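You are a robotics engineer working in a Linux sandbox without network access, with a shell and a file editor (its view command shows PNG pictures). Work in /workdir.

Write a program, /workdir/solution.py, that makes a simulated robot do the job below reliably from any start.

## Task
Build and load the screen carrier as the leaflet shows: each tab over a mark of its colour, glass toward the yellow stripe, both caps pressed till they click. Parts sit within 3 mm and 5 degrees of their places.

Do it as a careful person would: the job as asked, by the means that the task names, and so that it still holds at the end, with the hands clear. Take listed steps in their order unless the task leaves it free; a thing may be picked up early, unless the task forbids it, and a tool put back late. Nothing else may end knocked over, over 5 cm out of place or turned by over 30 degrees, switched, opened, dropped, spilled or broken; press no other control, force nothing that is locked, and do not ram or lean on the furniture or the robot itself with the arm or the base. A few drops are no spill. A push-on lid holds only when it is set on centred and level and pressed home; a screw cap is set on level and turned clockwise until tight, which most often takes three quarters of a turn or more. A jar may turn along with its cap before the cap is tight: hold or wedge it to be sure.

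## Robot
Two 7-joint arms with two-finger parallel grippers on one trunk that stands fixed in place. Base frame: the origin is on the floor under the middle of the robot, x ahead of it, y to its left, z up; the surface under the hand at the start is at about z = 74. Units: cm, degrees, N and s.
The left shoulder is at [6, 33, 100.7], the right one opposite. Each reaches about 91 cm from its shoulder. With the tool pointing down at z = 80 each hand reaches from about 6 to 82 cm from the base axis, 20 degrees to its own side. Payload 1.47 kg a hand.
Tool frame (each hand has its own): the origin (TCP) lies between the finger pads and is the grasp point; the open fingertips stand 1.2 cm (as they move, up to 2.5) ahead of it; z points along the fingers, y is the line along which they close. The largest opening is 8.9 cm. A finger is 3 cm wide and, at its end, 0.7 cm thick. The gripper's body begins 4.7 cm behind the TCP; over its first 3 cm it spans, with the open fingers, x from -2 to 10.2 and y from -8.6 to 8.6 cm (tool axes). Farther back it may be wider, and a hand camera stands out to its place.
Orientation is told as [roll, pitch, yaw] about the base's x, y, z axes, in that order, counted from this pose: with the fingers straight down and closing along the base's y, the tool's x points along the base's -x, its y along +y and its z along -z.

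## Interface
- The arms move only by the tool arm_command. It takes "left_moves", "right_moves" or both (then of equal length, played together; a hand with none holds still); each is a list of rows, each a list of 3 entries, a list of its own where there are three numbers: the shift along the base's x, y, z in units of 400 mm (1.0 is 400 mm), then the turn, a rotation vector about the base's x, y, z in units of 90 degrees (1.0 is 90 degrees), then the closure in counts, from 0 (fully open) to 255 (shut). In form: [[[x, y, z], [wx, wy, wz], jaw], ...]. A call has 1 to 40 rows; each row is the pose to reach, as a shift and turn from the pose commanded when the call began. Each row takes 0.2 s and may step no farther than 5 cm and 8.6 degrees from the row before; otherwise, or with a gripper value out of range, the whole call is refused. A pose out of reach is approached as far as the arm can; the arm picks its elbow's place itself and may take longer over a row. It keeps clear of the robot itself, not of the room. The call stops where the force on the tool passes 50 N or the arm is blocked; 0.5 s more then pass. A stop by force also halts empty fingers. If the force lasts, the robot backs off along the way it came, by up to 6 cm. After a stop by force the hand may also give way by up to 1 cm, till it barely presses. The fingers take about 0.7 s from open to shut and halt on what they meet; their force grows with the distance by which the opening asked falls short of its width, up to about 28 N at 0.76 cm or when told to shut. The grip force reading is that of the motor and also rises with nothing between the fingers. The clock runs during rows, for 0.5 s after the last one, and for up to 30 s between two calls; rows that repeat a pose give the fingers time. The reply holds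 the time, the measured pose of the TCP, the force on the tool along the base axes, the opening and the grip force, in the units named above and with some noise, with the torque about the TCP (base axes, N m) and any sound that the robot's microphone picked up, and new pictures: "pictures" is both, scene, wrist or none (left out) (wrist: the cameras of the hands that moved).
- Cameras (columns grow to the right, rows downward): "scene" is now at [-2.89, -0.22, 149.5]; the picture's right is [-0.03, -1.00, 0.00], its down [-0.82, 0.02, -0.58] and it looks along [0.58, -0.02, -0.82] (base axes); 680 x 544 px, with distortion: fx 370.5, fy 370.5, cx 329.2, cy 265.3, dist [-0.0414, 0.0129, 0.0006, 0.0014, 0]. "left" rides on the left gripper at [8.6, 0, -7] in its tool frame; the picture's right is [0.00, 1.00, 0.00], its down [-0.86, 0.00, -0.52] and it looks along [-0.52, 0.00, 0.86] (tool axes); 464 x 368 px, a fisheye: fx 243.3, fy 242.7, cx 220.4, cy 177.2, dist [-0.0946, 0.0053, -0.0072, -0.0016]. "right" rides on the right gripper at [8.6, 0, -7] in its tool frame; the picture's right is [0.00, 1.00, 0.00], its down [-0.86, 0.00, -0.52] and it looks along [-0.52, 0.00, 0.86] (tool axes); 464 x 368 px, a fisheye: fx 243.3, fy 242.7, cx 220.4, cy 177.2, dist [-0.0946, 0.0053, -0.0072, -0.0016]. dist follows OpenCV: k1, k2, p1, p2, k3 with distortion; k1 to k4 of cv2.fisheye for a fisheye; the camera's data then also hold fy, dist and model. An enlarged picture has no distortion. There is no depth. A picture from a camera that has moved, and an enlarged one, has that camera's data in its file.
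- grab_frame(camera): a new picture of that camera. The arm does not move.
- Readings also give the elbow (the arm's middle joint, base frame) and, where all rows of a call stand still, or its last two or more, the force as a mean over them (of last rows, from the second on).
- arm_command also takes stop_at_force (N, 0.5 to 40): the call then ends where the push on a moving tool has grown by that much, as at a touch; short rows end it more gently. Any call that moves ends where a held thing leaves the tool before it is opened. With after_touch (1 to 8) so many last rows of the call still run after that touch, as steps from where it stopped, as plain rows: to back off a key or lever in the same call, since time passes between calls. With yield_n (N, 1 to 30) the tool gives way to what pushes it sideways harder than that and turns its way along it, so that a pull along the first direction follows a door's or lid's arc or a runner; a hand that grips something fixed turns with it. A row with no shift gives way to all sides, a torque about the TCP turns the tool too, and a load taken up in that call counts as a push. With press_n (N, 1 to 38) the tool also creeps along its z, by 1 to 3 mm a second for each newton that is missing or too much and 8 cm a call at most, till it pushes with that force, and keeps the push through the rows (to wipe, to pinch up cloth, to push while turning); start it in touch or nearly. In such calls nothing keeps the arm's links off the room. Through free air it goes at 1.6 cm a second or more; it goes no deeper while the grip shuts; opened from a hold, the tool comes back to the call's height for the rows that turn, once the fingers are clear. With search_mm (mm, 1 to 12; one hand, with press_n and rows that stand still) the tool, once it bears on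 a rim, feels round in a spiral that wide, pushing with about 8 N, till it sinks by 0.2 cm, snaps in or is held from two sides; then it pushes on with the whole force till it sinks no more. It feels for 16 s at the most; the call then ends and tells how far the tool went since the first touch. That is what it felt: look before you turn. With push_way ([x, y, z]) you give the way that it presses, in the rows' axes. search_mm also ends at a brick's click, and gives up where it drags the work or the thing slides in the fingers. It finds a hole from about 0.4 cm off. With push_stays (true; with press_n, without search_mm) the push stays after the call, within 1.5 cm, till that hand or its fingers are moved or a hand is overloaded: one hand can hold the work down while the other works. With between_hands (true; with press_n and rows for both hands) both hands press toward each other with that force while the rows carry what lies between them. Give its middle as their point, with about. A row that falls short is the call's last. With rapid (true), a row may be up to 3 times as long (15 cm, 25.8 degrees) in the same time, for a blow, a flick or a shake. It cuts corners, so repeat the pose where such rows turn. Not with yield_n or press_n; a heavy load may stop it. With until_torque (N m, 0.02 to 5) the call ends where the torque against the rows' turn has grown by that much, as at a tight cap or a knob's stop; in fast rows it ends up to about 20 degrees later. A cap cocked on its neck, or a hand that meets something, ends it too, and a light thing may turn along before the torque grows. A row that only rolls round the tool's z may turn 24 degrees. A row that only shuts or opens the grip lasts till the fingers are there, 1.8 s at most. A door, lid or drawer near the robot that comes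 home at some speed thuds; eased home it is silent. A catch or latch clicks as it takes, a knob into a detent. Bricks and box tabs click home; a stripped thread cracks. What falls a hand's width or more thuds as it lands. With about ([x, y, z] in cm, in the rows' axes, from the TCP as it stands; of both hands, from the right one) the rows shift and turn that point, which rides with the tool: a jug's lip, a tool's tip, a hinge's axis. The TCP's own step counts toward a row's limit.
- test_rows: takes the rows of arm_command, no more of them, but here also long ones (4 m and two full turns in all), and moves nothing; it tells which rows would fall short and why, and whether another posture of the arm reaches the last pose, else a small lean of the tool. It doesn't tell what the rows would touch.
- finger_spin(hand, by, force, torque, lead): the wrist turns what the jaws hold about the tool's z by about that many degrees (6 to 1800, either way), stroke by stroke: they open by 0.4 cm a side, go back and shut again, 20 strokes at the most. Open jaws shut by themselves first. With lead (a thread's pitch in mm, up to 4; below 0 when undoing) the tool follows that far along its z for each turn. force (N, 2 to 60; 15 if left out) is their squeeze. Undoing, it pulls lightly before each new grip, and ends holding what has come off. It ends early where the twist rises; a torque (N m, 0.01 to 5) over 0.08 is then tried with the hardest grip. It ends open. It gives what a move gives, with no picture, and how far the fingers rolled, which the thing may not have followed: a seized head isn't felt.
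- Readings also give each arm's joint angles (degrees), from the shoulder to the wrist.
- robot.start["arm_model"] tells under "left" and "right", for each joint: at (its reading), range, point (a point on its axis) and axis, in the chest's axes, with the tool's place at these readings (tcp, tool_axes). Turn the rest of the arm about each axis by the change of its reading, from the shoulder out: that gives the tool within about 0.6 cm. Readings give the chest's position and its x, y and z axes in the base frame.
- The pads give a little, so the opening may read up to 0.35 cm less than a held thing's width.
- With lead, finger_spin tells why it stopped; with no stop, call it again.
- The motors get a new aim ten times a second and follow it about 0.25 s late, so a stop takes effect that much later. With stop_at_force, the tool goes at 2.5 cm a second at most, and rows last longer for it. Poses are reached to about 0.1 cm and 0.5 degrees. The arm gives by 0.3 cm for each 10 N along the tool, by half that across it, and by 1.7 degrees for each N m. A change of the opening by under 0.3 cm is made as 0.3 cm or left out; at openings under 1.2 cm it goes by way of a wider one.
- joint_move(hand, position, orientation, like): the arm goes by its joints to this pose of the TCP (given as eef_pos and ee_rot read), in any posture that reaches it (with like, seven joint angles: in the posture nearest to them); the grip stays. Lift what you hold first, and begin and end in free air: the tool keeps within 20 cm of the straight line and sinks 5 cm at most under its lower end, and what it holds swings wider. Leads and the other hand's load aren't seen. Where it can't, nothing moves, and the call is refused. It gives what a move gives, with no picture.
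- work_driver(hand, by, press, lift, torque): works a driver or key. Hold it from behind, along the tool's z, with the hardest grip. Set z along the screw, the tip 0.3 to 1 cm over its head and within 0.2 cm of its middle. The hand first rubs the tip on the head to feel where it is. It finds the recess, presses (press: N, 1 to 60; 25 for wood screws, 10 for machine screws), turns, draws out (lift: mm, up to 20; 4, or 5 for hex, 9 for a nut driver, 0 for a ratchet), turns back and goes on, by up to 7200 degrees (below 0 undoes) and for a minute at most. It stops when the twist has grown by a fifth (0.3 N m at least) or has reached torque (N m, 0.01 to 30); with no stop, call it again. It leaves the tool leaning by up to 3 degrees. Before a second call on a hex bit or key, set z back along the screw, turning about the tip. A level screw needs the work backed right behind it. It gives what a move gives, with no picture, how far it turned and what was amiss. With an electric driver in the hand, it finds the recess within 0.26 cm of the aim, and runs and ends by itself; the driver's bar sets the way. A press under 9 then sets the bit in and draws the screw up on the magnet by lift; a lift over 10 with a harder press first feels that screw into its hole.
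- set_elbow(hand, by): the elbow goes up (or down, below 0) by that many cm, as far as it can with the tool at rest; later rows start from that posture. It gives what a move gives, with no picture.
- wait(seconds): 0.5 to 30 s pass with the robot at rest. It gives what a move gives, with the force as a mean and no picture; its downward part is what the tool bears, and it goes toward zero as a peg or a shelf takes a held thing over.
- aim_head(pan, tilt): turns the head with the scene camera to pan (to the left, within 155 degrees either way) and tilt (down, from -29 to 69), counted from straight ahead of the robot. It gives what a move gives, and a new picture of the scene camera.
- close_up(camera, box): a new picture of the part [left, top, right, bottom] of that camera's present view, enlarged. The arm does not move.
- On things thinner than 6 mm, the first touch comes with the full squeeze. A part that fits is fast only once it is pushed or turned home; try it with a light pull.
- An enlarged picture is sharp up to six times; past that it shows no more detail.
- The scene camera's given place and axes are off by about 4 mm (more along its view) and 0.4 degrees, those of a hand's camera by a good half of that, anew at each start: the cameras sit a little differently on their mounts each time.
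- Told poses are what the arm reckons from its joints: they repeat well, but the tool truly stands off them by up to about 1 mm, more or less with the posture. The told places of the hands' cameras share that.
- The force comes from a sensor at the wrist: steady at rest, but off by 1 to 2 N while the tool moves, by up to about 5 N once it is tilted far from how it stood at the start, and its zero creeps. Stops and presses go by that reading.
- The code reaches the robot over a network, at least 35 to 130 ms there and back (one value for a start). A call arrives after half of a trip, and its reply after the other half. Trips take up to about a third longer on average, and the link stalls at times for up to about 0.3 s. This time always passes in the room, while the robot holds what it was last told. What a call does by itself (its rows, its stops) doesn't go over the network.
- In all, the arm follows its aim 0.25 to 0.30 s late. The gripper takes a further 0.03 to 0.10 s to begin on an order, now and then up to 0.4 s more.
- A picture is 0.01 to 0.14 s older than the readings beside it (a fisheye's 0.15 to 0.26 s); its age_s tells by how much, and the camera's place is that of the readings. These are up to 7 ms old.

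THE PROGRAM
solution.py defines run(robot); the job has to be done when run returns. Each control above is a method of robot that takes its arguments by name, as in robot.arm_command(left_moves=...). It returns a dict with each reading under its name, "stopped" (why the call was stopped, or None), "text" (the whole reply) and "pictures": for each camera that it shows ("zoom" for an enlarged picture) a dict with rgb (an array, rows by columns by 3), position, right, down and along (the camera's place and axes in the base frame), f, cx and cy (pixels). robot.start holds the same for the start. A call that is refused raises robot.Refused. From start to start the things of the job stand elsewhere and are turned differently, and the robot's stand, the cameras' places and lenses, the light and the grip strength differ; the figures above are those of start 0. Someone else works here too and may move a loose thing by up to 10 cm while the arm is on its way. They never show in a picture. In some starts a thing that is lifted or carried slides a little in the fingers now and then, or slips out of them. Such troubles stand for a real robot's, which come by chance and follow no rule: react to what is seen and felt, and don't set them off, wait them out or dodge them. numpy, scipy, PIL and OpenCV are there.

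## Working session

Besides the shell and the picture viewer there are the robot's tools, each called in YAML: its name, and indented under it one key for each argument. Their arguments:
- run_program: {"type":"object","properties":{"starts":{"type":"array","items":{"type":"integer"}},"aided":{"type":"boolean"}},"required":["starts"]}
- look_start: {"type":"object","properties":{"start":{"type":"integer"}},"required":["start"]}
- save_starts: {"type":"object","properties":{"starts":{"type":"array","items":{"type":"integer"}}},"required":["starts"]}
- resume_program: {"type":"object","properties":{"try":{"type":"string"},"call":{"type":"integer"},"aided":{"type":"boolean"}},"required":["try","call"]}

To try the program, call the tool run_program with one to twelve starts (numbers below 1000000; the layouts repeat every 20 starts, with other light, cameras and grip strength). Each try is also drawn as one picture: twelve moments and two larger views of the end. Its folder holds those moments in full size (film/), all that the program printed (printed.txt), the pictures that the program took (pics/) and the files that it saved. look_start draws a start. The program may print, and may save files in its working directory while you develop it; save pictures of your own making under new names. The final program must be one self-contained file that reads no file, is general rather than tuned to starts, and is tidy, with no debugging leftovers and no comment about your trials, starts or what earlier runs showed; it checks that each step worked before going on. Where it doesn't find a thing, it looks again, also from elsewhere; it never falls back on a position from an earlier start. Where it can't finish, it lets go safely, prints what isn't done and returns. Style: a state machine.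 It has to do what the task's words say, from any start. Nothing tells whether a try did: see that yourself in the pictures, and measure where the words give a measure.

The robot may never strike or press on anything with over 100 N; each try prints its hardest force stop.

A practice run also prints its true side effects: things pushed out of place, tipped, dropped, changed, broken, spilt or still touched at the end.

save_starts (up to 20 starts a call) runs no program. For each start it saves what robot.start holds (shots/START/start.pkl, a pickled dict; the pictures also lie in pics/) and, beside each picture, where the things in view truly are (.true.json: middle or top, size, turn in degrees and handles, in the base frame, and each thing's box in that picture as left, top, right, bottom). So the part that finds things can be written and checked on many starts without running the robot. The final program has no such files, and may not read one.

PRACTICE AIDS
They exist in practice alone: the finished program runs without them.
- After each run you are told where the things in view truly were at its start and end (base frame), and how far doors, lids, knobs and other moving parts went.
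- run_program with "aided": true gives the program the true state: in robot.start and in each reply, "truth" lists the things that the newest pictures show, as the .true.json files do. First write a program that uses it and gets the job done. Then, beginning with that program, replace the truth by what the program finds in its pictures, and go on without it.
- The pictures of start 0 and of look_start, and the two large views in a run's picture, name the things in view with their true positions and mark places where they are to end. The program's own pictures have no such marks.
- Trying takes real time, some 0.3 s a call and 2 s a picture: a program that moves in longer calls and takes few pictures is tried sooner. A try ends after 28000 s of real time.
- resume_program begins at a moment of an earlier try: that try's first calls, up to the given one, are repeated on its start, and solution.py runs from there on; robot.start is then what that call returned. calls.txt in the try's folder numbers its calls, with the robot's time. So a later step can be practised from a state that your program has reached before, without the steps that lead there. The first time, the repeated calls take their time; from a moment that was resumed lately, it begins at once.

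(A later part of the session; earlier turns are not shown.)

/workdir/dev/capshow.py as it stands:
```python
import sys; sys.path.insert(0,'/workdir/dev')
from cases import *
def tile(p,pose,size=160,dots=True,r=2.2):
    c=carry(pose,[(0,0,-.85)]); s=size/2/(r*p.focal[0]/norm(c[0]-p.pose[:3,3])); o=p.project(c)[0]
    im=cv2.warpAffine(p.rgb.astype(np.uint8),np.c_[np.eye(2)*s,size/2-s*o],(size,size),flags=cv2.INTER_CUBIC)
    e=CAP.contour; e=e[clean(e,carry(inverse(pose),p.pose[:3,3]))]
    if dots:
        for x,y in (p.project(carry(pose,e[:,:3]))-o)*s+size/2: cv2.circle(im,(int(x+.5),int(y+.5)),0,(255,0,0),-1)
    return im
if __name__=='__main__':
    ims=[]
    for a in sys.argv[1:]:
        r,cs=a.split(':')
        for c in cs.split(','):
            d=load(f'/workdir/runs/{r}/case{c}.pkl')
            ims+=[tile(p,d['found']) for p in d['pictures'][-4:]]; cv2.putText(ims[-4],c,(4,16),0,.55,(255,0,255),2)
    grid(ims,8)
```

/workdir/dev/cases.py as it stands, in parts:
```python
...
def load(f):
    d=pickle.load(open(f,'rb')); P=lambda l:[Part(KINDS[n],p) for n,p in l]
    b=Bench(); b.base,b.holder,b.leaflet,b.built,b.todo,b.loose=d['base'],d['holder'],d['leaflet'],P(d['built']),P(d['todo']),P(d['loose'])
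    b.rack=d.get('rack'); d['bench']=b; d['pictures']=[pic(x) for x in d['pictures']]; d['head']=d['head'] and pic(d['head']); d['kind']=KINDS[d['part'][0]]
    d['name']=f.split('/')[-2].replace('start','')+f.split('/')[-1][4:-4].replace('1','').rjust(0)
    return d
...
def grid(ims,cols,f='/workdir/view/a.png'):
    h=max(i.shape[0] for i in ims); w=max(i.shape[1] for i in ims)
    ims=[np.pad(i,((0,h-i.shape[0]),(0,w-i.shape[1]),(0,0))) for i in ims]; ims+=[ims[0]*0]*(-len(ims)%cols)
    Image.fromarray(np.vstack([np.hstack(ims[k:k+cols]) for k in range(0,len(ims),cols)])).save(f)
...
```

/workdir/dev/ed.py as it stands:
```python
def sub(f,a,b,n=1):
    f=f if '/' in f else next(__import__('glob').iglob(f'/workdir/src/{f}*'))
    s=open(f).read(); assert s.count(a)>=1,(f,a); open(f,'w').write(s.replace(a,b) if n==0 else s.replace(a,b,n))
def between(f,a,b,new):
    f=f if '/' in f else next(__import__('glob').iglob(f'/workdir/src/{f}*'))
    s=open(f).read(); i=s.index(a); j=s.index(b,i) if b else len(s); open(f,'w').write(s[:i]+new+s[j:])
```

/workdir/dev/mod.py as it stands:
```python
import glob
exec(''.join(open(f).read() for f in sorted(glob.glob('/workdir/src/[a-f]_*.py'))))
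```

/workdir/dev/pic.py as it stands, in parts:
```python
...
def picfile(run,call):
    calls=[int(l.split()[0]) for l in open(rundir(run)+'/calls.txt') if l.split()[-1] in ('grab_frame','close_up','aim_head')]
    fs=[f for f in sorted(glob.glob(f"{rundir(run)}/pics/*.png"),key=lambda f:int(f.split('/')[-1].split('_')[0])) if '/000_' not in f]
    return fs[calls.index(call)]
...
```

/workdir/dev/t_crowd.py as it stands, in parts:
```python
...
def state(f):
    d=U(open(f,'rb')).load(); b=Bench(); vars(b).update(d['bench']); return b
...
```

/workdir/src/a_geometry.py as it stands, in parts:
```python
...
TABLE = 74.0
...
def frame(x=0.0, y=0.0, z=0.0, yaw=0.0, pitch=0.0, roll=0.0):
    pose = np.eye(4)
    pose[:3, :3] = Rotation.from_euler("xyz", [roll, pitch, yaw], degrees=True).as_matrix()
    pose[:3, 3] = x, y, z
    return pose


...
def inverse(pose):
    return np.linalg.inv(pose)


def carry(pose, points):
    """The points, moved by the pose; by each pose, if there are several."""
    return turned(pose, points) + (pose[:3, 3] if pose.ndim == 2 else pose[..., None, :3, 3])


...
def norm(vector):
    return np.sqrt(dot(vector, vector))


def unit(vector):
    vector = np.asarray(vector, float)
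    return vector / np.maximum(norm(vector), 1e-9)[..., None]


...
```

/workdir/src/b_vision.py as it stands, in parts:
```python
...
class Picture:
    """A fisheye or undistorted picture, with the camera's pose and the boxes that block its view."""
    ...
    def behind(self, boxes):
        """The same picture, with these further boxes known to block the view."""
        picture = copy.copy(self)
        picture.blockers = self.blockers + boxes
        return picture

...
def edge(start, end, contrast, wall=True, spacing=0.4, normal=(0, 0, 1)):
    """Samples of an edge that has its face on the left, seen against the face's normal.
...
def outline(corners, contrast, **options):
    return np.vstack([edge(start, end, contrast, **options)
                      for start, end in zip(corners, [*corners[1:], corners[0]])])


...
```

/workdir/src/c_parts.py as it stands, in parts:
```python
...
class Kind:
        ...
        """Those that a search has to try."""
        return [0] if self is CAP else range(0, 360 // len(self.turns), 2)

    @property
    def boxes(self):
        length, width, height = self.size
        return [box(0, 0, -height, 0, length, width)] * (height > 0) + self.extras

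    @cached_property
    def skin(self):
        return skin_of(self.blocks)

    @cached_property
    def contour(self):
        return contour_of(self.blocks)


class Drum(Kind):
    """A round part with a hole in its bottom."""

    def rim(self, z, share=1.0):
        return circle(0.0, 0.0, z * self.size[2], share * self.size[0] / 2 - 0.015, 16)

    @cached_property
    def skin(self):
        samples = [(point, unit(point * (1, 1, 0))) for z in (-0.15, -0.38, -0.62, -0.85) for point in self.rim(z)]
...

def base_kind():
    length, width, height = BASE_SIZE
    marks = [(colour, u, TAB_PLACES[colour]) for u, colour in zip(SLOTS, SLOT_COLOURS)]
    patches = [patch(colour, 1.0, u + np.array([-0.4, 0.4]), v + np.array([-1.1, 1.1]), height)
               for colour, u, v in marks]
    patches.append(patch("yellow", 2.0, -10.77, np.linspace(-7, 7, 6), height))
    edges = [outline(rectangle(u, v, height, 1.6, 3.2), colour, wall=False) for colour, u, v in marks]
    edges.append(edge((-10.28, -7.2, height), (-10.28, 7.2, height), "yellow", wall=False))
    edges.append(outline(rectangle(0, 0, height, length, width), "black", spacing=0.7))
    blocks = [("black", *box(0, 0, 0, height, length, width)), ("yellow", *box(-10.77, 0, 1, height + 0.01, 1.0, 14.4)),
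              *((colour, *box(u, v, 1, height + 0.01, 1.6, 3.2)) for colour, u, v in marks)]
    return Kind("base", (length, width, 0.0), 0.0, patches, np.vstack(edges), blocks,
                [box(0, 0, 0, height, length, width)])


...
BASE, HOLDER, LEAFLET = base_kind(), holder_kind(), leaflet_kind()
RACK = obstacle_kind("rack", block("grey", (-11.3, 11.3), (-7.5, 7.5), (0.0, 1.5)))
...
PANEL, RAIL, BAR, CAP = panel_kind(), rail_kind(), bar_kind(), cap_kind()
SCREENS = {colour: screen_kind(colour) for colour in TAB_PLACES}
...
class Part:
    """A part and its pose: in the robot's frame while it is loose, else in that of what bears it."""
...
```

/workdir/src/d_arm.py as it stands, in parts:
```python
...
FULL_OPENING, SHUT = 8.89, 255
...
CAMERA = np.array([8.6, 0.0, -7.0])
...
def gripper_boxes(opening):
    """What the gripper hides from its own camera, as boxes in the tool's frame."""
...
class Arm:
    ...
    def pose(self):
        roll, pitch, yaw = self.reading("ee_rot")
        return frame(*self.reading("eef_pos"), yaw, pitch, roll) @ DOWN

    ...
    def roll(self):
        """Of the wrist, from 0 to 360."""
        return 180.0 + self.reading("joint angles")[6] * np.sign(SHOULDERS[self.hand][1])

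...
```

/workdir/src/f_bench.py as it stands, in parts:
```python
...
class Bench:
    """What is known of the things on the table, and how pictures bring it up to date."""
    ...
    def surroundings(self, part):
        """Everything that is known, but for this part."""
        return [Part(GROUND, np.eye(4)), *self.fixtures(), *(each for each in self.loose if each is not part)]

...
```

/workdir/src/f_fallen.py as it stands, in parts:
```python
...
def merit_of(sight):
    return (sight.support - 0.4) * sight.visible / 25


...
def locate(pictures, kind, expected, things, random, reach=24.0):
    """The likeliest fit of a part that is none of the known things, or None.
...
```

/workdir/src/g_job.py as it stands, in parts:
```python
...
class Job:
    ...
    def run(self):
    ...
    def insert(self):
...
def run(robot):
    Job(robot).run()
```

```bash
cd /workdir; cat > dev/caps2.py <<'E'
"""Cap cases: from saved case files, and rebuilt from the pictures of tries without a log."""
import sys, json, os; sys.path.insert(0,'/workdir/dev')
from cases import *
import mod
from pic import picfile
from capshow import tile
NAMED={k.name:k for k in [BASE, HOLDER, PANEL, RAIL, BAR, CAP, *SCREENS.values(), RACK, LEAFLET]}
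class U(pickle.Unpickler):
    def persistent_load(self, p): return NAMED[p[1]] if p[0] == "kind" else Part(NAMED[p[1]], p[2])
a=np.radians(31.0)
MOUNT=np.eye(4); MOUNT[:3]=np.array([(0,1,0),(-np.cos(a),0,-np.sin(a)),(-np.sin(a),0,np.cos(a)),CAMERA]).T
def wrist(run,call,state):
    f=picfile(run,call); d=json.load(open(f[:-4]+'.json')); d['rgb']=np.array(Image.open(f).convert('RGB'))
    hand='left' if 'left' in f else 'right'
    tool=Picture(d).pose@inverse(MOUNT)
    return Picture(d,state['arms'][hand][2]).behind([(tool,*e) for e in gripper_boxes(FULL_OPENING)])
def rebuilt(run,twin,step,calls,place,skip):
    s=U(open(f'/workdir/runs/{twin}/state{step}.pkl','rb')).load(); b=Bench(); vars(b).update(s['bench'])
    part=min((p for p in b.loose if p.kind is CAP),key=lambda p:norm(p.pose[:2,3]-skip))
    return dict(name=f'{run[-4:]}:{calls[0]}',pictures=[wrist(run,c,s) for c in calls],things=b.surroundings(part),expected=[frame(*place,TABLE+1.7),part.pose,b.base@b.todo[0].pose],truth=np.array([*place,75.1]))
def frames(run,lo): return [int(l.split()[0]) for l in open(f'/workdir/runs/{run}/calls.txt') if l.split()[-1]=='grab_frame' and int(l.split()[0])>=lo]
def new_cases():
    out=[]
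    f=[c for c in frames('074_start2013',300) if c not in (382,391,399)]
    for k in range(0,len(f)-3,4): out.append(rebuilt('074_start2013','075_start2013',12,f[k:k+4],(57.4,-37.9),(66.5,-29.7)))
    for calls in ([350,352,355,357],[394,396,398,401],[408,410,413,415],[467,469,472,474],[524,526,529,531]):
        out.append(rebuilt('074_start2012','075_start2012',13,calls,(81.9,-12.5),(87.5,-15.6)))
    return out
if __name__=='__main__':
    ims=[]
    for c in new_cases():
        s=locate(c['pictures'],CAP,c['expected'],c['things'],np.random.default_rng(0),24*.55**2)
        print(c['name'],f"sup {s.support:.2f} vis {s.visible} merit {merit_of(s):.2f}",carry(s.pose,(0,0,-.85)).round(2),s.pose[:3,2].round(2))
        ims+=[tile(p,s.pose) for p in c['pictures']]
    grid(ims,8)
E
python3 dev/caps2.py
```

```text
2013:300 sup 0.54 vis 160 merit 0.92 [ 57.35 -38.1   74.79] [0.08 0.18 0.98]
2013:314 sup 0.57 vis 141 merit 0.98 [ 57.43 -38.08  74.83] [0.02 0.13 0.99]
2013:327 sup 0.78 vis 36 merit 0.54 [ 57.21 -37.98  75.09] [0.   0.03 1.  ]
2013:342 sup 0.75 vis 36 merit 0.50 [ 57.23 -37.92  75.11] [0. 0. 1.]
2013:355 sup 0.57 vis 240 merit 1.68 [ 57.46 -38.01  75.03] [ 0.05  0.98 -0.18]
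2013:369 sup 0.57 vis 138 merit 0.95 [ 57.4  -38.04  74.82] [0.06 0.15 0.99]
2013:412 sup 0.52 vis 172 merit 0.85 [ 57.29 -37.94  74.71] [0.1  0.03 0.99]
2013:426 sup 0.70 vis 20 merit 0.24 [ 58.43 -34.26  76.  ] [-0.37 -0.21  0.9 ]
2013:439 sup 0.81 vis 36 merit 0.58 [ 57.09 -37.92  75.14] [-0.    0.01  1.  ]
2013:453 sup 0.81 vis 36 merit 0.58 [ 57.07 -37.91  75.15] [0. 0. 1.]
2013:466 sup 0.53 vis 163 merit 0.83 [ 57.28 -37.93  74.7 ] [0.06 0.01 1.  ]
2013:480 sup 0.68 vis 31 merit 0.34 [ 57.08 -37.9   75.07] [ 0. -0.  1.]
2012:350 sup 0.60 vis 207 merit 1.65 [ 82.02 -12.81  75.08] [-0.66 -0.75 -0.03]
2012:394 sup 0.64 vis 227 merit 2.17 [ 82.03 -12.87  75.06] [-0.65 -0.76  0.  ]
2012:408 sup 0.63 vis 195 merit 1.80 [ 82.   -12.82  75.07] [-0.65 -0.76 -0.05]
2012:467 sup 0.58 vis 221 merit 1.62 [ 81.96 -12.36  75.04] [-0.53 -0.85  0.06]
2012:524 sup 0.55 vis 153 merit 0.91 [ 81.91 -12.24  74.81] [ 0.01 -0.15  0.99]
```

View /workdir/view/a.png

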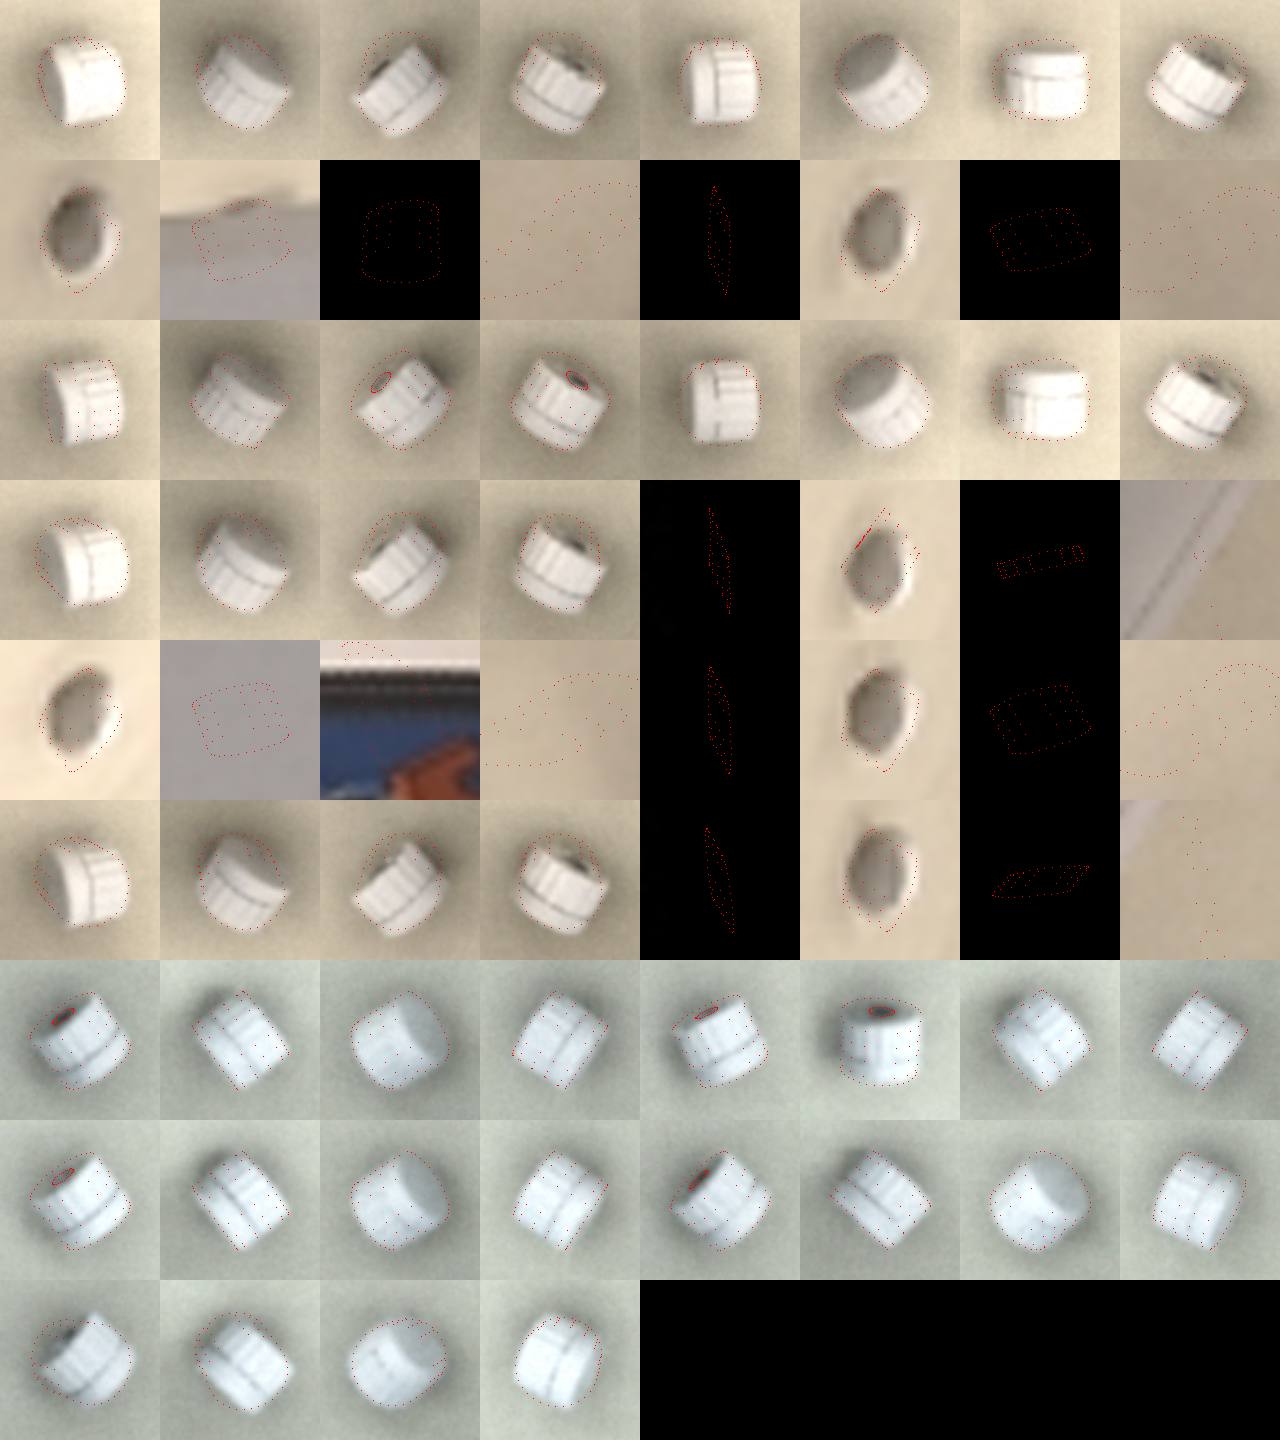

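```bash
cd /workdir; cat > dev/capset.py <<'E'
import sys; sys.path.insert(0,'/workdir/dev')
from caps2 import *
out=[]
for f in sorted(glob.glob('/workdir/runs/*/case*.pkl'),key=lambda f:(f.split('/')[-2],int(f.split('case')[-1][:-4]))):
    try: raw=pickle.load(open(f,'rb'))
    except Exception as e: print(f,e); continue
    if raw['part'][0]!='cap' or raw['pictures'][-1]['fisheye'] is None: continue
    run=f.split('/')[-2]; n=f.split('case')[-1][:-4]
    log=open(f'/workdir/runs/{run}/log.txt').read().split('\n')
    i=next((k for k,l in enumerate(log) if f'locate case{n} ' in l),None)
    nxt=next((l.split()[0] for l in log[i+1:] if l and not l.startswith((' ','!'))or 'locate' in l),'') if i else ''
    T=[t for k in sorted(raw.get('truth',{})) for t in raw['truth'][k] if 'cap' in t['name']]
    fd=raw.get('found')
    t=min(T[-6:],key=lambda t:norm(t['centre']-fd[:3,3])) if T and fd is not None else None
    print(run,n,len(raw['pictures']),log[i].split('case'+n)[-1][:70] if i else '',nxt,t and (t['centre'],t['tilt']))
E
python3 dev/capset.py
```

```text
032_start40 1 4  sup 0.60 of 176 at [51.9 -43.4 75.8 -133.5 43.3 51.0] truth [0.11 -0. locate ([52.6, -43.2, 75.1], 86)
032_start40 2 8  sup 0.50 of 524 at [52.3 -44.2 75.0 -19.0 37.3 89.7] truth [-0.11 0.1 salvage ([52.6, -43.2, 75.1], 86)
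032_start40 3 4  sup 0.53 of 81 at [80.8 -50.4 78.3 7.3 58.1 17.9] truth [-3.14 18.66  locate ([66.4, -28.7, 74.8], 0)
032_start40 4 8  sup 0.45 of 53 at [56.1 -7.5 82.1 109.7 20.5 -175.8] truth [-19.37 3. locate ([66.4, -28.7, 74.8], 0)
032_start40 6 8  sup 0.52 of 307 at [82.7 -50.4 76.6 83.4 2.2 172.5] truth [19.74 -18. locate ([66.4, -28.7, 74.8], 0)
032_start40 8 8  sup 0.57 of 402 at [82.5 -50.3 76.4 143.5 0.1 179.8] truth [25.82 7.7 salvage ([66.4, -28.7, 74.8], 0)
032_start40 9 4  sup 0.48 of 253 at [83.8 -52.4 75.1 90.4 18.7 80.9] truth [22.69 10.0 locate ([66.4, -28.7, 74.8], 0)
032_start40 10 8  sup 0.00 of 0 at [58.8 -4.2 86.0 7.0 0.0 0.0] truth [4.56 -25.20 -10. locate ([66.4, -28.7, 74.8], 0)
032_start40 12 8  sup 0.00 of 0 at [58.8 -4.2 86.0 7.0 0.0 0.0] truth [4.56 -25.20 -10. locate ([66.4, -28.7, 74.8], 0)
032_start40 14 8  sup 0.60 of 30 at [71.1 -28.9 88.3 161.5 12.6 -108.1] truth [7.37 11. locate ([66.4, -28.7, 74.8], 0)
033_start40 1 4  sup 0.85 of 275 at [61.5 -39.4 74.0 -52.5 4.6 179.6] truth [1.32 3.46 salvage ([59.6, -42.6, 74.8], 0)
033_start40 2 4  sup 0.49 of 281 at [48.7 -47.9 75.1 79.8 21.3 108.0] truth [0.24 -0.0 locate ([48.2, -47.6, 75.1], 85)
033_start40 3 8  sup 0.61 of 441 at [48.9 -48.0 75.1 -115.5 -6.4 -86.9] truth [-0.09 - FLIP ([48.2, -47.6, 75.1], 85)
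033_start40 4 4  sup 0.83 of 291 at [43.2 -45.1 74.0 1.6 2.1 179.9] truth [0.12 -0.16  salvage ([43.3, -44.9, 74.8], 180)
033_start40 5 4  sup 0.64 of 230 at [46.4 -48.2 75.2 -19.8 85.5 -20.3] truth [0.02 0.1 salvage ([45.6, -48.1, 75.1], 85)
033_start40 6 4  sup 0.72 of 171 at [49.3 38.0 75.5 -2.3 -2.0 -0.3] truth [0.00 0.07 0 choose ([49.3, 38.1, 74.8], 0)
033_start40 7 4  sup 0.80 of 283 at [48.4 34.9 73.9 49.6 -0.1 -178.6] truth [0.08 0.02 salvage ([48.5, 34.9, 74.8], 180)
033_start40 8 4  sup 0.71 of 172 at [43.8 33.5 75.6 4.3 1.2 -0.0] truth [-0.00 -0.00 0 choose ([43.8, 33.5, 74.8], 0)
041_start74 2 4  sup 0.86 of 286 at [65.7 -45.7 74.0 7.4 -0.3 179.8] truth [-0.12 -0.0 salvage ([65.6, -45.7, 74.8], 180)
041_start74 3 4  sup 0.84 of 275 at [67.7 -43.2 74.0 -153.0 -1.1 179.0] truth [3.05 -1 salvage ([65.6, -45.7, 74.8], 180)
041_start74 4 4  sup 0.82 of 296 at [71.6 -40.2 74.0 160.4 -0.9 179.1] truth [0.17 -0. salvage ([71.4, -40.2, 74.8], 180)
041_start74 5 4  sup 0.82 of 292 at [76.3 -42.3 74.0 160.6 3.8 -178.1] truth [0.19 0.0 salvage ([76.1, -42.1, 74.8], 180)
041_start74 6 4  sup 0.82 of 296 at [78.4 -42.8 74.0 177.1 1.0 -179.7] truth [0.14 0.1 salvage ([78.3, -42.7, 74.8], 180)
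041_start74 7 4  sup 0.82 of 277 at [82.1 -41.9 74.0 -158.6 1.8 -177.5] truth [0.18 0. salvage ([81.8, -41.8, 74.8], 180)
041_start74 8 4  sup 0.77 of 284 at [81.6 -42.3 74.0 161.0 1.0 178.7] truth [0.16 -0.0 salvage ([81.4, -42.3, 74.8], 180)
041_start74 9 4  sup 0.78 of 281 at [83.5 -41.5 74.0 -101.1 -0.6 -175.7] truth [1.16 1 salvage ([81.4, -42.3, 74.8], 180)
041_start74 10 4  sup 0.73 of 164 at [76.8 -45.8 75.6 5.7 0.1 3.8] truth [-0.08 0.06 0. choose ([76.7, -45.7, 74.8], 0)
041_start75 3 4  sup 0.48 of 137 at [84.7 32.7 74.1 63.7 62.5 73.7] truth [-24.77 -22. locate ([68.0, 4.7, 85.1], 0)
041_start75 4 8  sup 0.42 of 163 at [81.7 20.5 75.7 -1.2 -4.4 7.6] truth [-12.61 -14.6 locate ([68.0, 4.7, 85.1], 0)
041_start75 5 8  sup 0.49 of 500 at [84.8 32.7 74.8 119.5 55.5 132.1] truth [-17.59 -2 locate ([68.0, 4.7, 85.1], 0)
041_start75 6 8  sup 0.41 of 485 at [84.7 31.8 75.0 124.7 72.2 144.2] truth [-13.52 -2 GIVE ([68.0, 4.7, 85.1], 0)
041_start76 3 4  sup 0.40 of 134 at [41.1 -20.6 75.4 -55.4 0.6 1.6] truth [12.13 12.57 locate ([58.3, -23.5, 77.0], 0)
041_start76 4 8  sup 0.41 of 196 at [46.2 -26.8 89.6 -44.1 14.2 13.3] truth [9.29 8.09 locate ([58.3, -23.5, 77.0], 0)
041_start76 5 8  sup 0.41 of 323 at [41.4 -18.7 76.0 -74.4 5.6 -11.4] truth [9.02 14.3 locate ([58.3, -23.5, 77.0], 0)
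041_start76 6 8  sup 0.43 of 246 at [40.3 -19.1 74.7 -3.9 3.6 23.9] truth [18.10 -1.51 GIVE ([58.3, -23.5, 77.0], 0)
041_start88 2 4  sup 0.75 of 154 at [58.5 -11.9 75.5 -2.2 -2.9 -2.1] truth [-0.04 0.14 salvage ([58.5, -11.8, 74.8], 0)
041_start88 3 4  sup 0.73 of 165 at [69.6 39.0 75.6 -8.2 1.1 1.0] truth [-0.12 0.13 0. choose ([69.5, 39.2, 74.8], 0)
041_start91 5 4  sup 0.55 of 228 at [86.0 -7.2 77.8 2.7 -45.7 -60.3] truth [-7.13 -13. locate ([68.1, -3.9, 85.1], 0)
041_start91 6 8  sup 0.46 of 209 at [85.4 -11.5 74.7 46.4 -52.8 29.5] truth [4.43 21.0 locate ([68.1, -3.9, 85.1], 0)
041_start91 7 8  sup 0.58 of 401 at [86.4 -8.4 77.1 -4.7 12.3 96.0] truth [-19.86 3.56 salvage ([68.1, -3.9, 85.1], 0)
041_start91 8 4  sup 0.39 of 138 at [87.0 -1.9 76.5 -3.9 0.3 -5.6] truth [-18.73 -4.04 locate ([68.1, -3.9, 85.1], 0)
041_start91 9 8  sup 0.53 of 541 at [86.8 -8.3 76.5 17.0 27.5 106.0] truth [-18.67 -2. salvage ([68.1, -3.9, 85.1], 0)
041_start91 10 4  sup 0.53 of 313 at [88.1 17.7 75.7 -120.0 -21.9 112.5] truth [30.14 0 salvage ([68.1, -3.9, 85.1], 0)
041_start91 11 4  sup 0.00 of 0 at [50.0 -8.9 86.0 15.6 0.0 0.0] truth [18.81 -0.08 -0. locate ([68.1, -3.9, 85.1], 0)
041_start91 12 8  sup 0.61 of 384 at [91.2 23.3 73.8 -96.8 0.7 -107.4] truth [29.63 -5. salvage ([68.1, -3.9, 85.1], 0)
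042_start74 1 4  sup 0.83 of 296 at [65.7 -45.8 74.0 -178.7 -0.4 -178.7] truth [0.13 0 salvage ([65.6, -45.7, 74.8], 180)
042_start74 2 4  sup 0.69 of 190 at [66.3 -44.2 75.1 -63.1 3.4 -84.9] truth [-0.11 -0. salvage ([65.4, -44.5, 75.1], 85)
042_start74 3 4  sup 0.69 of 171 at [72.4 -43.7 75.6 -3.2 -0.5 2.2] truth [-0.17 0.09  STATE ([72.2, -43.6, 74.8], 0)
044_start111 7 4  sup 0.00 of 0 at [53.5 -32.8 75.7 0.0 0.0 0.0] truth [-1.85 25.07 10. locate ([51.6, -7.7, 85.2], 0)
044_start111 8 8  sup 0.00 of 0 at [53.5 -32.8 75.7 0.0 0.0 0.0] truth [-1.85 25.07 10. locate ([51.6, -7.7, 85.2], 0)
044_start111 9 8  sup 0.54 of 311 at [85.8 -8.2 76.4 -17.4 0.2 3.2] truth [-17.06 0.87  locate ([69.7, -2.7, 85.1], 0)
044_start111 10 8  sup 0.59 of 305 at [85.8 -8.4 77.5 -61.7 26.1 40.1] truth [-14.72 -7. GIVE ([69.7, -2.7, 85.1], 0)
044_start112 3 4  sup 0.45 of 187 at [88.9 24.3 75.5 14.0 13.1 -64.7] truth [-36.56 -7. locate ([58.0, 2.2, 85.2], 0)
044_start112 4 8  sup 0.41 of 591 at [89.6 30.6 74.6 -108.3 44.8 -115.4] truth [18.71 - locate ([58.0, 2.2, 85.2], 0)
044_start112 5 8  sup 0.27 of 310 at [88.7 29.7 76.4 1.9 0.6 -7.2] truth [-31.66 -27.36 locate ([58.0, 2.2, 85.2], 0)
044_start112 6 8  sup 0.42 of 358 at [89.0 24.1 75.5 -35.4 -48.8 -44.5] truth [-1.03 -3 GIVE ([58.0, 2.2, 85.2], 0)
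047_start112 1 4  sup 0.60 of 166 at [58.1 2.3 86.0 -102.6 -2.0 -2.3] truth [-0.02 -0.0 locate ([58.0, 2.3, 85.2], 0)
047_start112 2 8  sup 0.60 of 167 at [58.1 2.3 86.0 77.9 1.6 2.2] truth [0.02 0.07 0.03 locate ([58.0, 2.3, 85.2], 0)
047_start112 3 8  sup 0.62 of 26 at [58.0 3.2 76.0 78.5 1.7 1.9] truth [-1.19 0.12 10.0 locate ([58.0, 2.3, 85.2], 0)
047_start112 4 8  sup 0.34 of 313 at [45.8 -10.7 75.4 48.6 -3.2 -7.1] truth [18.35 -1.6 locate ([58.0, 2.3, 85.2], 0)
047_start112 5 8  sup 0.59 of 215 at [58.0 2.3 86.0 -100.1 -1.7 2.9] truth [-0.03 -0.05 locate ([58.0, 2.3, 85.2], 0)
047_start112 6 8  sup 0.56 of 154 at [58.0 2.3 86.0 79.3 0.7 -0.2] truth [0.02 0.05 0.0 GIVE ([58.0, 2.3, 85.2], 0)
052_start1011 1 4  sup 0.76 of 121 at [54.3 -32.8 75.6 -6.8 -2.2 4.5] None salvage None
052_start1011 2 4  sup 0.78 of 160 at [63.0 -45.5 75.5 3.2 0.6 -0.6] None choose None
052_start1012 2 4  sup 0.56 of 153 at [57.2 2.4 86.0 -98.6 0.0 -1.4] None secure None
053_start1024 1 4  sup 0.76 of 157 at [40.7 -45.7 75.6 1.2 3.2 1.6] None choose None
061_start1051 2 4  sup 0.79 of 119 at [54.4 -32.8 75.4 0.1 -3.6 0.0] None salvage None
061_start1051 3 4  sup 0.76 of 158 at [63.1 -45.4 75.5 5.1 1.5 -0.2] None choose None
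```

```bash
cd /workdir; cat > dev/capset.py <<'E'
"""All cap cases with the true place and tilt, where known."""
import sys; sys.path.insert(0,'/workdir/dev')
from caps2 import *
def old(run,n,truth,tilt):
    d=load(f'/workdir/runs/{run}/case{n}.pkl'); b=d['bench']; part=Part(CAP,d['part'][1])
    return dict(name=f'{run[:3]}_{run[9:]}:{n}',pictures=d['pictures'],things=b.surroundings(part),expected=[d['last_seen'],part.pose,b.base@d['seat'][1]],truth=truth and np.array(truth),tilt=tilt)
POS=[('032_start40',1,(52.6,-43.2,75.1),90),('032_start40',2,(52.6,-43.2,75.1),90),('033_start40',2,(48.2,-47.6,75.1),90),('033_start40',3,(48.2,-47.6,75.1),90),
 ('033_start40',4,(43.3,-44.9,74.8),180),('033_start40',5,(45.6,-48.1,75.1),90),('033_start40',6,(49.3,38.1,74.8),0),('033_start40',7,(48.5,34.9,74.8),180),('033_start40',8,(43.8,33.5,74.8),0),
 ('041_start74',2,(65.6,-45.7,74.8),180),('041_start74',7,(81.8,-41.8,74.8),180),('041_start74',10,(76.7,-45.7,74.8),0),('041_start88',2,(58.5,-11.8,74.8),0),('041_start88',3,(69.5,39.2,74.8),0),
 ('042_start74',2,(65.4,-44.5,75.1),90),('042_start74',3,(72.2,-43.6,74.8),0),('047_start112',1,(58,2.3,85.2),0),('047_start112',2,(58,2.3,85.2),0),('047_start112',5,(58,2.3,85.2),0),
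 ('052_start1011',1,(54.3,-32.8,74.8),0),('052_start1011',2,(63,-45.5,74.8),0),('052_start1012',2,(57.2,2.4,85.2),0),('053_start1024',1,(40.7,-45.7,74.8),0),('061_start1051',2,(54.4,-32.8,74.8),0)]
NEG=[('032_start40',n) for n in (3,4,6,8,9,14)]+[('041_start75',n) for n in (3,4,5,6)]+[('041_start76',n) for n in (3,4,5,6)]+[('041_start91',n) for n in (5,6,7,8,9,10,12)]+[('044_start111',n) for n in (9,10)]+[('044_start112',n) for n in (3,4,5,6)]+[('047_start112',n) for n in (3,4)]
def all_cases():
    new=[dict(c,tilt=90) for c in new_cases() if c['name'][5:] in ('300','314','355','369','412','466','350','394','408','467','524')]
    return new+[old(*p) for p in POS]+[old(r,n,None,None) for r,n in NEG]
def job(k):
    c=CASES[k]
    s=mod.locate(c['pictures'],CAP,c['expected'],c['things'],np.random.default_rng(SEED),24*.55**2)
    if not s: return c['name']+' none',None
    mid=carry(s.pose,(0,0,-.85)); tilt=np.degrees(np.arccos(np.clip(s.pose[2,2],-1,1)))
    t='NEG' if c['truth'] is None else f"err {norm(mid-c['truth']):.2f} tilt {tilt:.0f}/{c['tilt']} {'WRONG' if abs(tilt-c['tilt'])>20 or norm(mid-c['truth'])>0.8 else ''}"
    return f"{c['name']:14s} sup {s.support:.2f} vis {s.visible:3d} merit {merit_of(s):5.2f} {mid.round(1)} {s.pose[:3,2].round(2)} {t}",s.pose
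if __name__=='__main__':
    import multiprocessing as mp
    SEED=int(sys.argv[1]); CASES=all_cases(); ims=[]
    if len(sys.argv)>2: CASES=CASES[eval('np.s_['+sys.argv[2]+']')]
    cv2.setNumThreads(1)
    with mp.get_context('fork').Pool(2) as p:
        for c,(line,pose) in zip(CASES,p.imap(job,range(len(CASES)))):
            print(line,flush=True)
            if pose is not None and len(ims)<64: ims+=[tile(q,pose) for q in c['pictures'][-4:]]
    grid(ims,8)
E
python3 - <<'E'
import sys; sys.path.insert(0,'/workdir/dev')
from ed import *
between('c_parts','''    @cached_property
    def contour(self):
        top, bottom = self.rim(0)''','def base_kind','''    @cached_property
    def contour(self):
        """The rims and the hole, and those lines along the wall at which it turns out of sight."""
        top, bottom = self.rim(0), self.rim(-1)
        facets = unit(np.array(top) + np.roll(top, 1, axis=0))
        edges = [outline(top, "any", wall=False), outline(bottom[::-1], "any", wall=False, normal=(0, 0, -1)),
                 outline(self.rim(-1, 0.33), "white", wall=False, normal=(0, 0, -1))]
        for k, facet in enumerate(facets):
            edges += [edge(top[k], top[k - 1], "any", normal=facet),
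                      edge(bottom[k - 1], bottom[k], "any", normal=facet)]
            for near, far in itertools.permutations((facets[k - 1], facet)):
                edges.append(edge(top[k - 1], bottom[k - 1], "any", spacing=0.2, normal=near))
                edges[-1][:, 6:9] = far
        return np.vstack(edges)


''')
E
OMP_NUM_THREADS=1 OPENBLAS_NUM_THREADS=1 timeout 560 python3 dev/capset.py 0
```

```text
2013:300       sup 0.67 vis 248 merit  2.63 [ 57.4 -38.   75. ] [0.01 1.   0.09] err 0.12 tilt 85/90 
2013:314       sup 0.70 vis 217 merit  2.61 [ 57.5 -38.   75. ] [0.01 1.   0.07] err 0.17 tilt 86/90 
2013:355       sup 0.68 vis 266 merit  2.98 [ 57.4 -38.   75. ] [-0.   1.   0.1] err 0.12 tilt 85/90 
2013:369       sup 0.70 vis 222 merit  2.65 [ 57.5 -37.9  75. ] [-0.    1.    0.08] err 0.11 tilt 85/90 
2013:412       sup 0.51 vis 176 merit  0.74 [ 57.3 -38.   74.7] [0.08 0.04 1.  ] err 0.39 tilt 5/90 WRONG
2013:466       sup 0.52 vis 166 merit  0.78 [ 57.3 -37.9  74.7] [-0.03 -0.01  1.  ] err 0.43 tilt 2/90 WRONG
2012:350       sup 0.69 vis 207 merit  2.41 [ 82.  -12.8  75. ] [-0.65 -0.76 -0.02] err 0.32 tilt 91/90 
2012:394       sup 0.71 vis 242 merit  3.01 [ 82.  -12.9  75. ] [-0.65 -0.76  0.02] err 0.44 tilt 89/90 
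2012:408       sup 0.70 vis 201 merit  2.38 [ 82.  -12.8  75. ] [-0.65 -0.76 -0.04] err 0.32 tilt 92/90 
2012:467       sup 0.73 vis 207 merit  2.77 [ 81.9 -12.3  75. ] [-0.52 -0.85  0.07] err 0.19 tilt 86/90 
2012:524       sup 0.64 vis 207 merit  1.97 [ 82.  -12.2  75. ] [-0.52 -0.85 -0.09] err 0.37 tilt 95/90 
032_40:1       sup 0.71 vis 264 merit  3.30 [ 52.6 -43.4  75. ] [0.25 0.97 0.02] err 0.23 tilt 89/90 
032_40:2       sup 0.70 vis 480 merit  5.72 [ 52.5 -43.4  75. ] [0.25 0.97 0.02] err 0.24 tilt 89/90 
033_40:2       sup 0.73 vis 265 merit  3.48 [ 48.1 -47.7  75. ] [ 0.9  -0.43  0.07] err 0.16 tilt 86/90 
033_40:3       sup 0.74 vis 445 merit  6.04 [ 48.1 -47.7  75. ] [ 0.9  -0.43  0.07] err 0.16 tilt 86/90 
033_40:4       sup 0.95 vis 294 merit  6.42 [ 43.2 -45.   74.8] [ 0.02  0.01 -1.  ] err 0.16 tilt 178/180 
033_40:5       sup 0.68 vis 262 merit  2.97 [ 45.5 -48.2  75. ] [1.   0.   0.09] err 0.15 tilt 85/90 
033_40:6       sup 0.97 vis 152 merit  3.45 [49.3 38.  74.7] [-0.   -0.02  1.  ] err 0.10 tilt 1/0 
033_40:7       sup 0.88 vis 286 merit  5.50 [48.4 34.8 74.8] [-0.    0.02 -1.  ] err 0.08 tilt 179/180 
033_40:8       sup 0.93 vis 162 merit  3.41 [43.8 33.5 74.7] [ 0.01 -0.    1.  ] err 0.06 tilt 0/0 
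041_74:2       sup 0.95 vis 280 merit  6.20 [ 65.7 -45.7  74.8] [ 0.  0. -1.] err 0.14 tilt 180/180 
041_74:7       sup 0.93 vis 289 merit  6.18 [ 82.  -41.9  74.8] [ 0.03 -0.01 -1.  ] err 0.22 tilt 178/180 
041_74:10      sup 0.92 vis 160 merit  3.32 [ 76.8 -45.8  74.8] [-0.01 -0.02  1.  ] err 0.11 tilt 1/0 
041_88:2       sup 0.86 vis 156 merit  2.86 [ 58.5 -11.9  74.7] [-0.04 -0.03  1.  ] err 0.14 tilt 3/0 
041_88:3       sup 0.91 vis 160 merit  3.28 [69.6 39.1 74.7] [-0.01 -0.03  1.  ] err 0.20 tilt 2/0 
042_74:2       sup 0.74 vis 201 merit  2.74 [ 65.6 -44.5  75.1] [0.9  0.44 0.08] err 0.16 tilt 85/90 
042_74:3       sup 0.93 vis 164 merit  3.46 [ 72.4 -43.7  74.7] [ 0.01 -0.01  1.  ] err 0.20 tilt 1/0 
047_112:1      sup 0.56 vis 172 merit  1.13 [58.   2.3 85.2] [-0.02  0.04  1.  ] err 0.05 tilt 3/0 
047_112:2      sup 0.56 vis 170 merit  1.12 [58.   2.3 85.2] [-0.02  0.04  1.  ] err 0.05 tilt 3/0 
047_112:5      sup 0.60 vis 246 merit  1.98 [58.1  2.3 85.2] [0.04 0.02 1.  ] err 0.10 tilt 2/0 
052_1011:1     sup 0.91 vis 114 merit  2.34 [ 54.4 -32.7  74.7] [ 0.02 -0.05  1.  ] err 0.12 tilt 3/0 
052_1011:2     sup 0.94 vis 162 merit  3.49 [ 63.  -45.5  74.7] [ 0.01 -0.01  1.  ] err 0.11 tilt 1/0 
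052_1012:2     sup 0.60 vis 176 merit  1.42 [57.2  2.4 85.2] [ 0.01 -0.03  1.  ] err 0.03 tilt 2/0 
053_1024:1     sup 0.96 vis 164 merit  3.70 [ 40.7 -45.7  74.7] [ 0.   -0.02  1.  ] err 0.07 tilt 1/0 
061_1051:2     sup 0.94 vis 127 merit  2.73 [ 54.4 -32.8  74.6] [ 0.01 -0.02  1.  ] err 0.19 tilt 1/0 
032_40:3       sup 0.94 vis  34 merit  0.74 [55.9 -5.9 85. ] [ 0.04 -0.38 -0.93] NEG
032_40:4       sup 0.89 vis  46 merit  0.90 [55.8 -7.2 85.4] [ 0.09 -0.38 -0.92] NEG
032_40:6       sup 0.00 vis   0 merit -0.00 [ 55.7 -40.3  72.1] [-0.23 -0.77 -0.59] NEG
032_40:8       sup 0.00 vis   0 merit -0.00 [58.8 -4.2 85.2] [ 0. -0. -1.] NEG
032_40:9       sup 0.56 vis 152 merit  0.97 [ 81.1 -54.6  80.3] [ 0.9  -0.06  0.42] NEG
032_40:14      sup 0.00 vis   0 merit -0.00 [58.8 -4.2 85.2] [ 0.  0. -1.] NEG
041_75:3       sup 0.54 vis 112 merit  0.65 [83.9 32.4 74. ] [ 0.94 -0.18  0.29] NEG
041_75:4       sup 0.56 vis 356 merit  2.34 [82.3 25.5 74.2] [ 0.98 -0.19 -0.1 ] NEG
041_75:5       sup 0.75 vis  87 merit  1.21 [83.4 29.8 73.8] [-0.96  0.19 -0.2 ] NEG
041_75:6       sup 0.52 vis 144 merit  0.70 [84.1 32.8 74. ] [ 0.9  -0.18  0.38] NEG
041_76:3       sup 0.52 vis 239 merit  1.14 [ 41.4 -16.5  76.2] [-0.54 -0.84 -0.02] NEG
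041_76:4       sup 0.53 vis  99 merit  0.50 [ 46.4 -26.5  88.1] [ 0.03 -0.13  0.99] NEG
041_76:5       sup 0.43 vis 190 merit  0.24 [ 43.6 -15.8  87.5] [-0.44 -0.15  0.89] NEG
041_76:6       sup 0.22 vis  41 merit -0.30 [ 70.8 -45.   74. ] [0.02 0.13 0.99] NEG
041_91:5       sup 0.73 vis 172 merit  2.29 [86.2 -7.4 76.4] [-0.99  0.12  0.03] NEG
041_91:6       sup 0.54 vis 488 merit  2.71 [86.2 -7.9 76.2] [ 1.   -0.1  -0.01] NEG
041_91:7       sup 0.55 vis 241 merit  1.42 [ 85.5 -10.9  74. ] [ 0.94 -0.12  0.33] NEG
041_91:8       sup 0.43 vis 162 merit  0.17 [87.  -2.1 75.6] [-0.03  0.16  0.99] NEG
041_91:9       sup 0.57 vis 483 merit  3.35 [86.6 -7.8 76.5] [ 0.99 -0.1   0.12] NEG
041_91:10      sup 0.57 vis 261 merit  1.74 [88.9 17.3 75.7] [-0.89  0.33 -0.3 ] NEG
```

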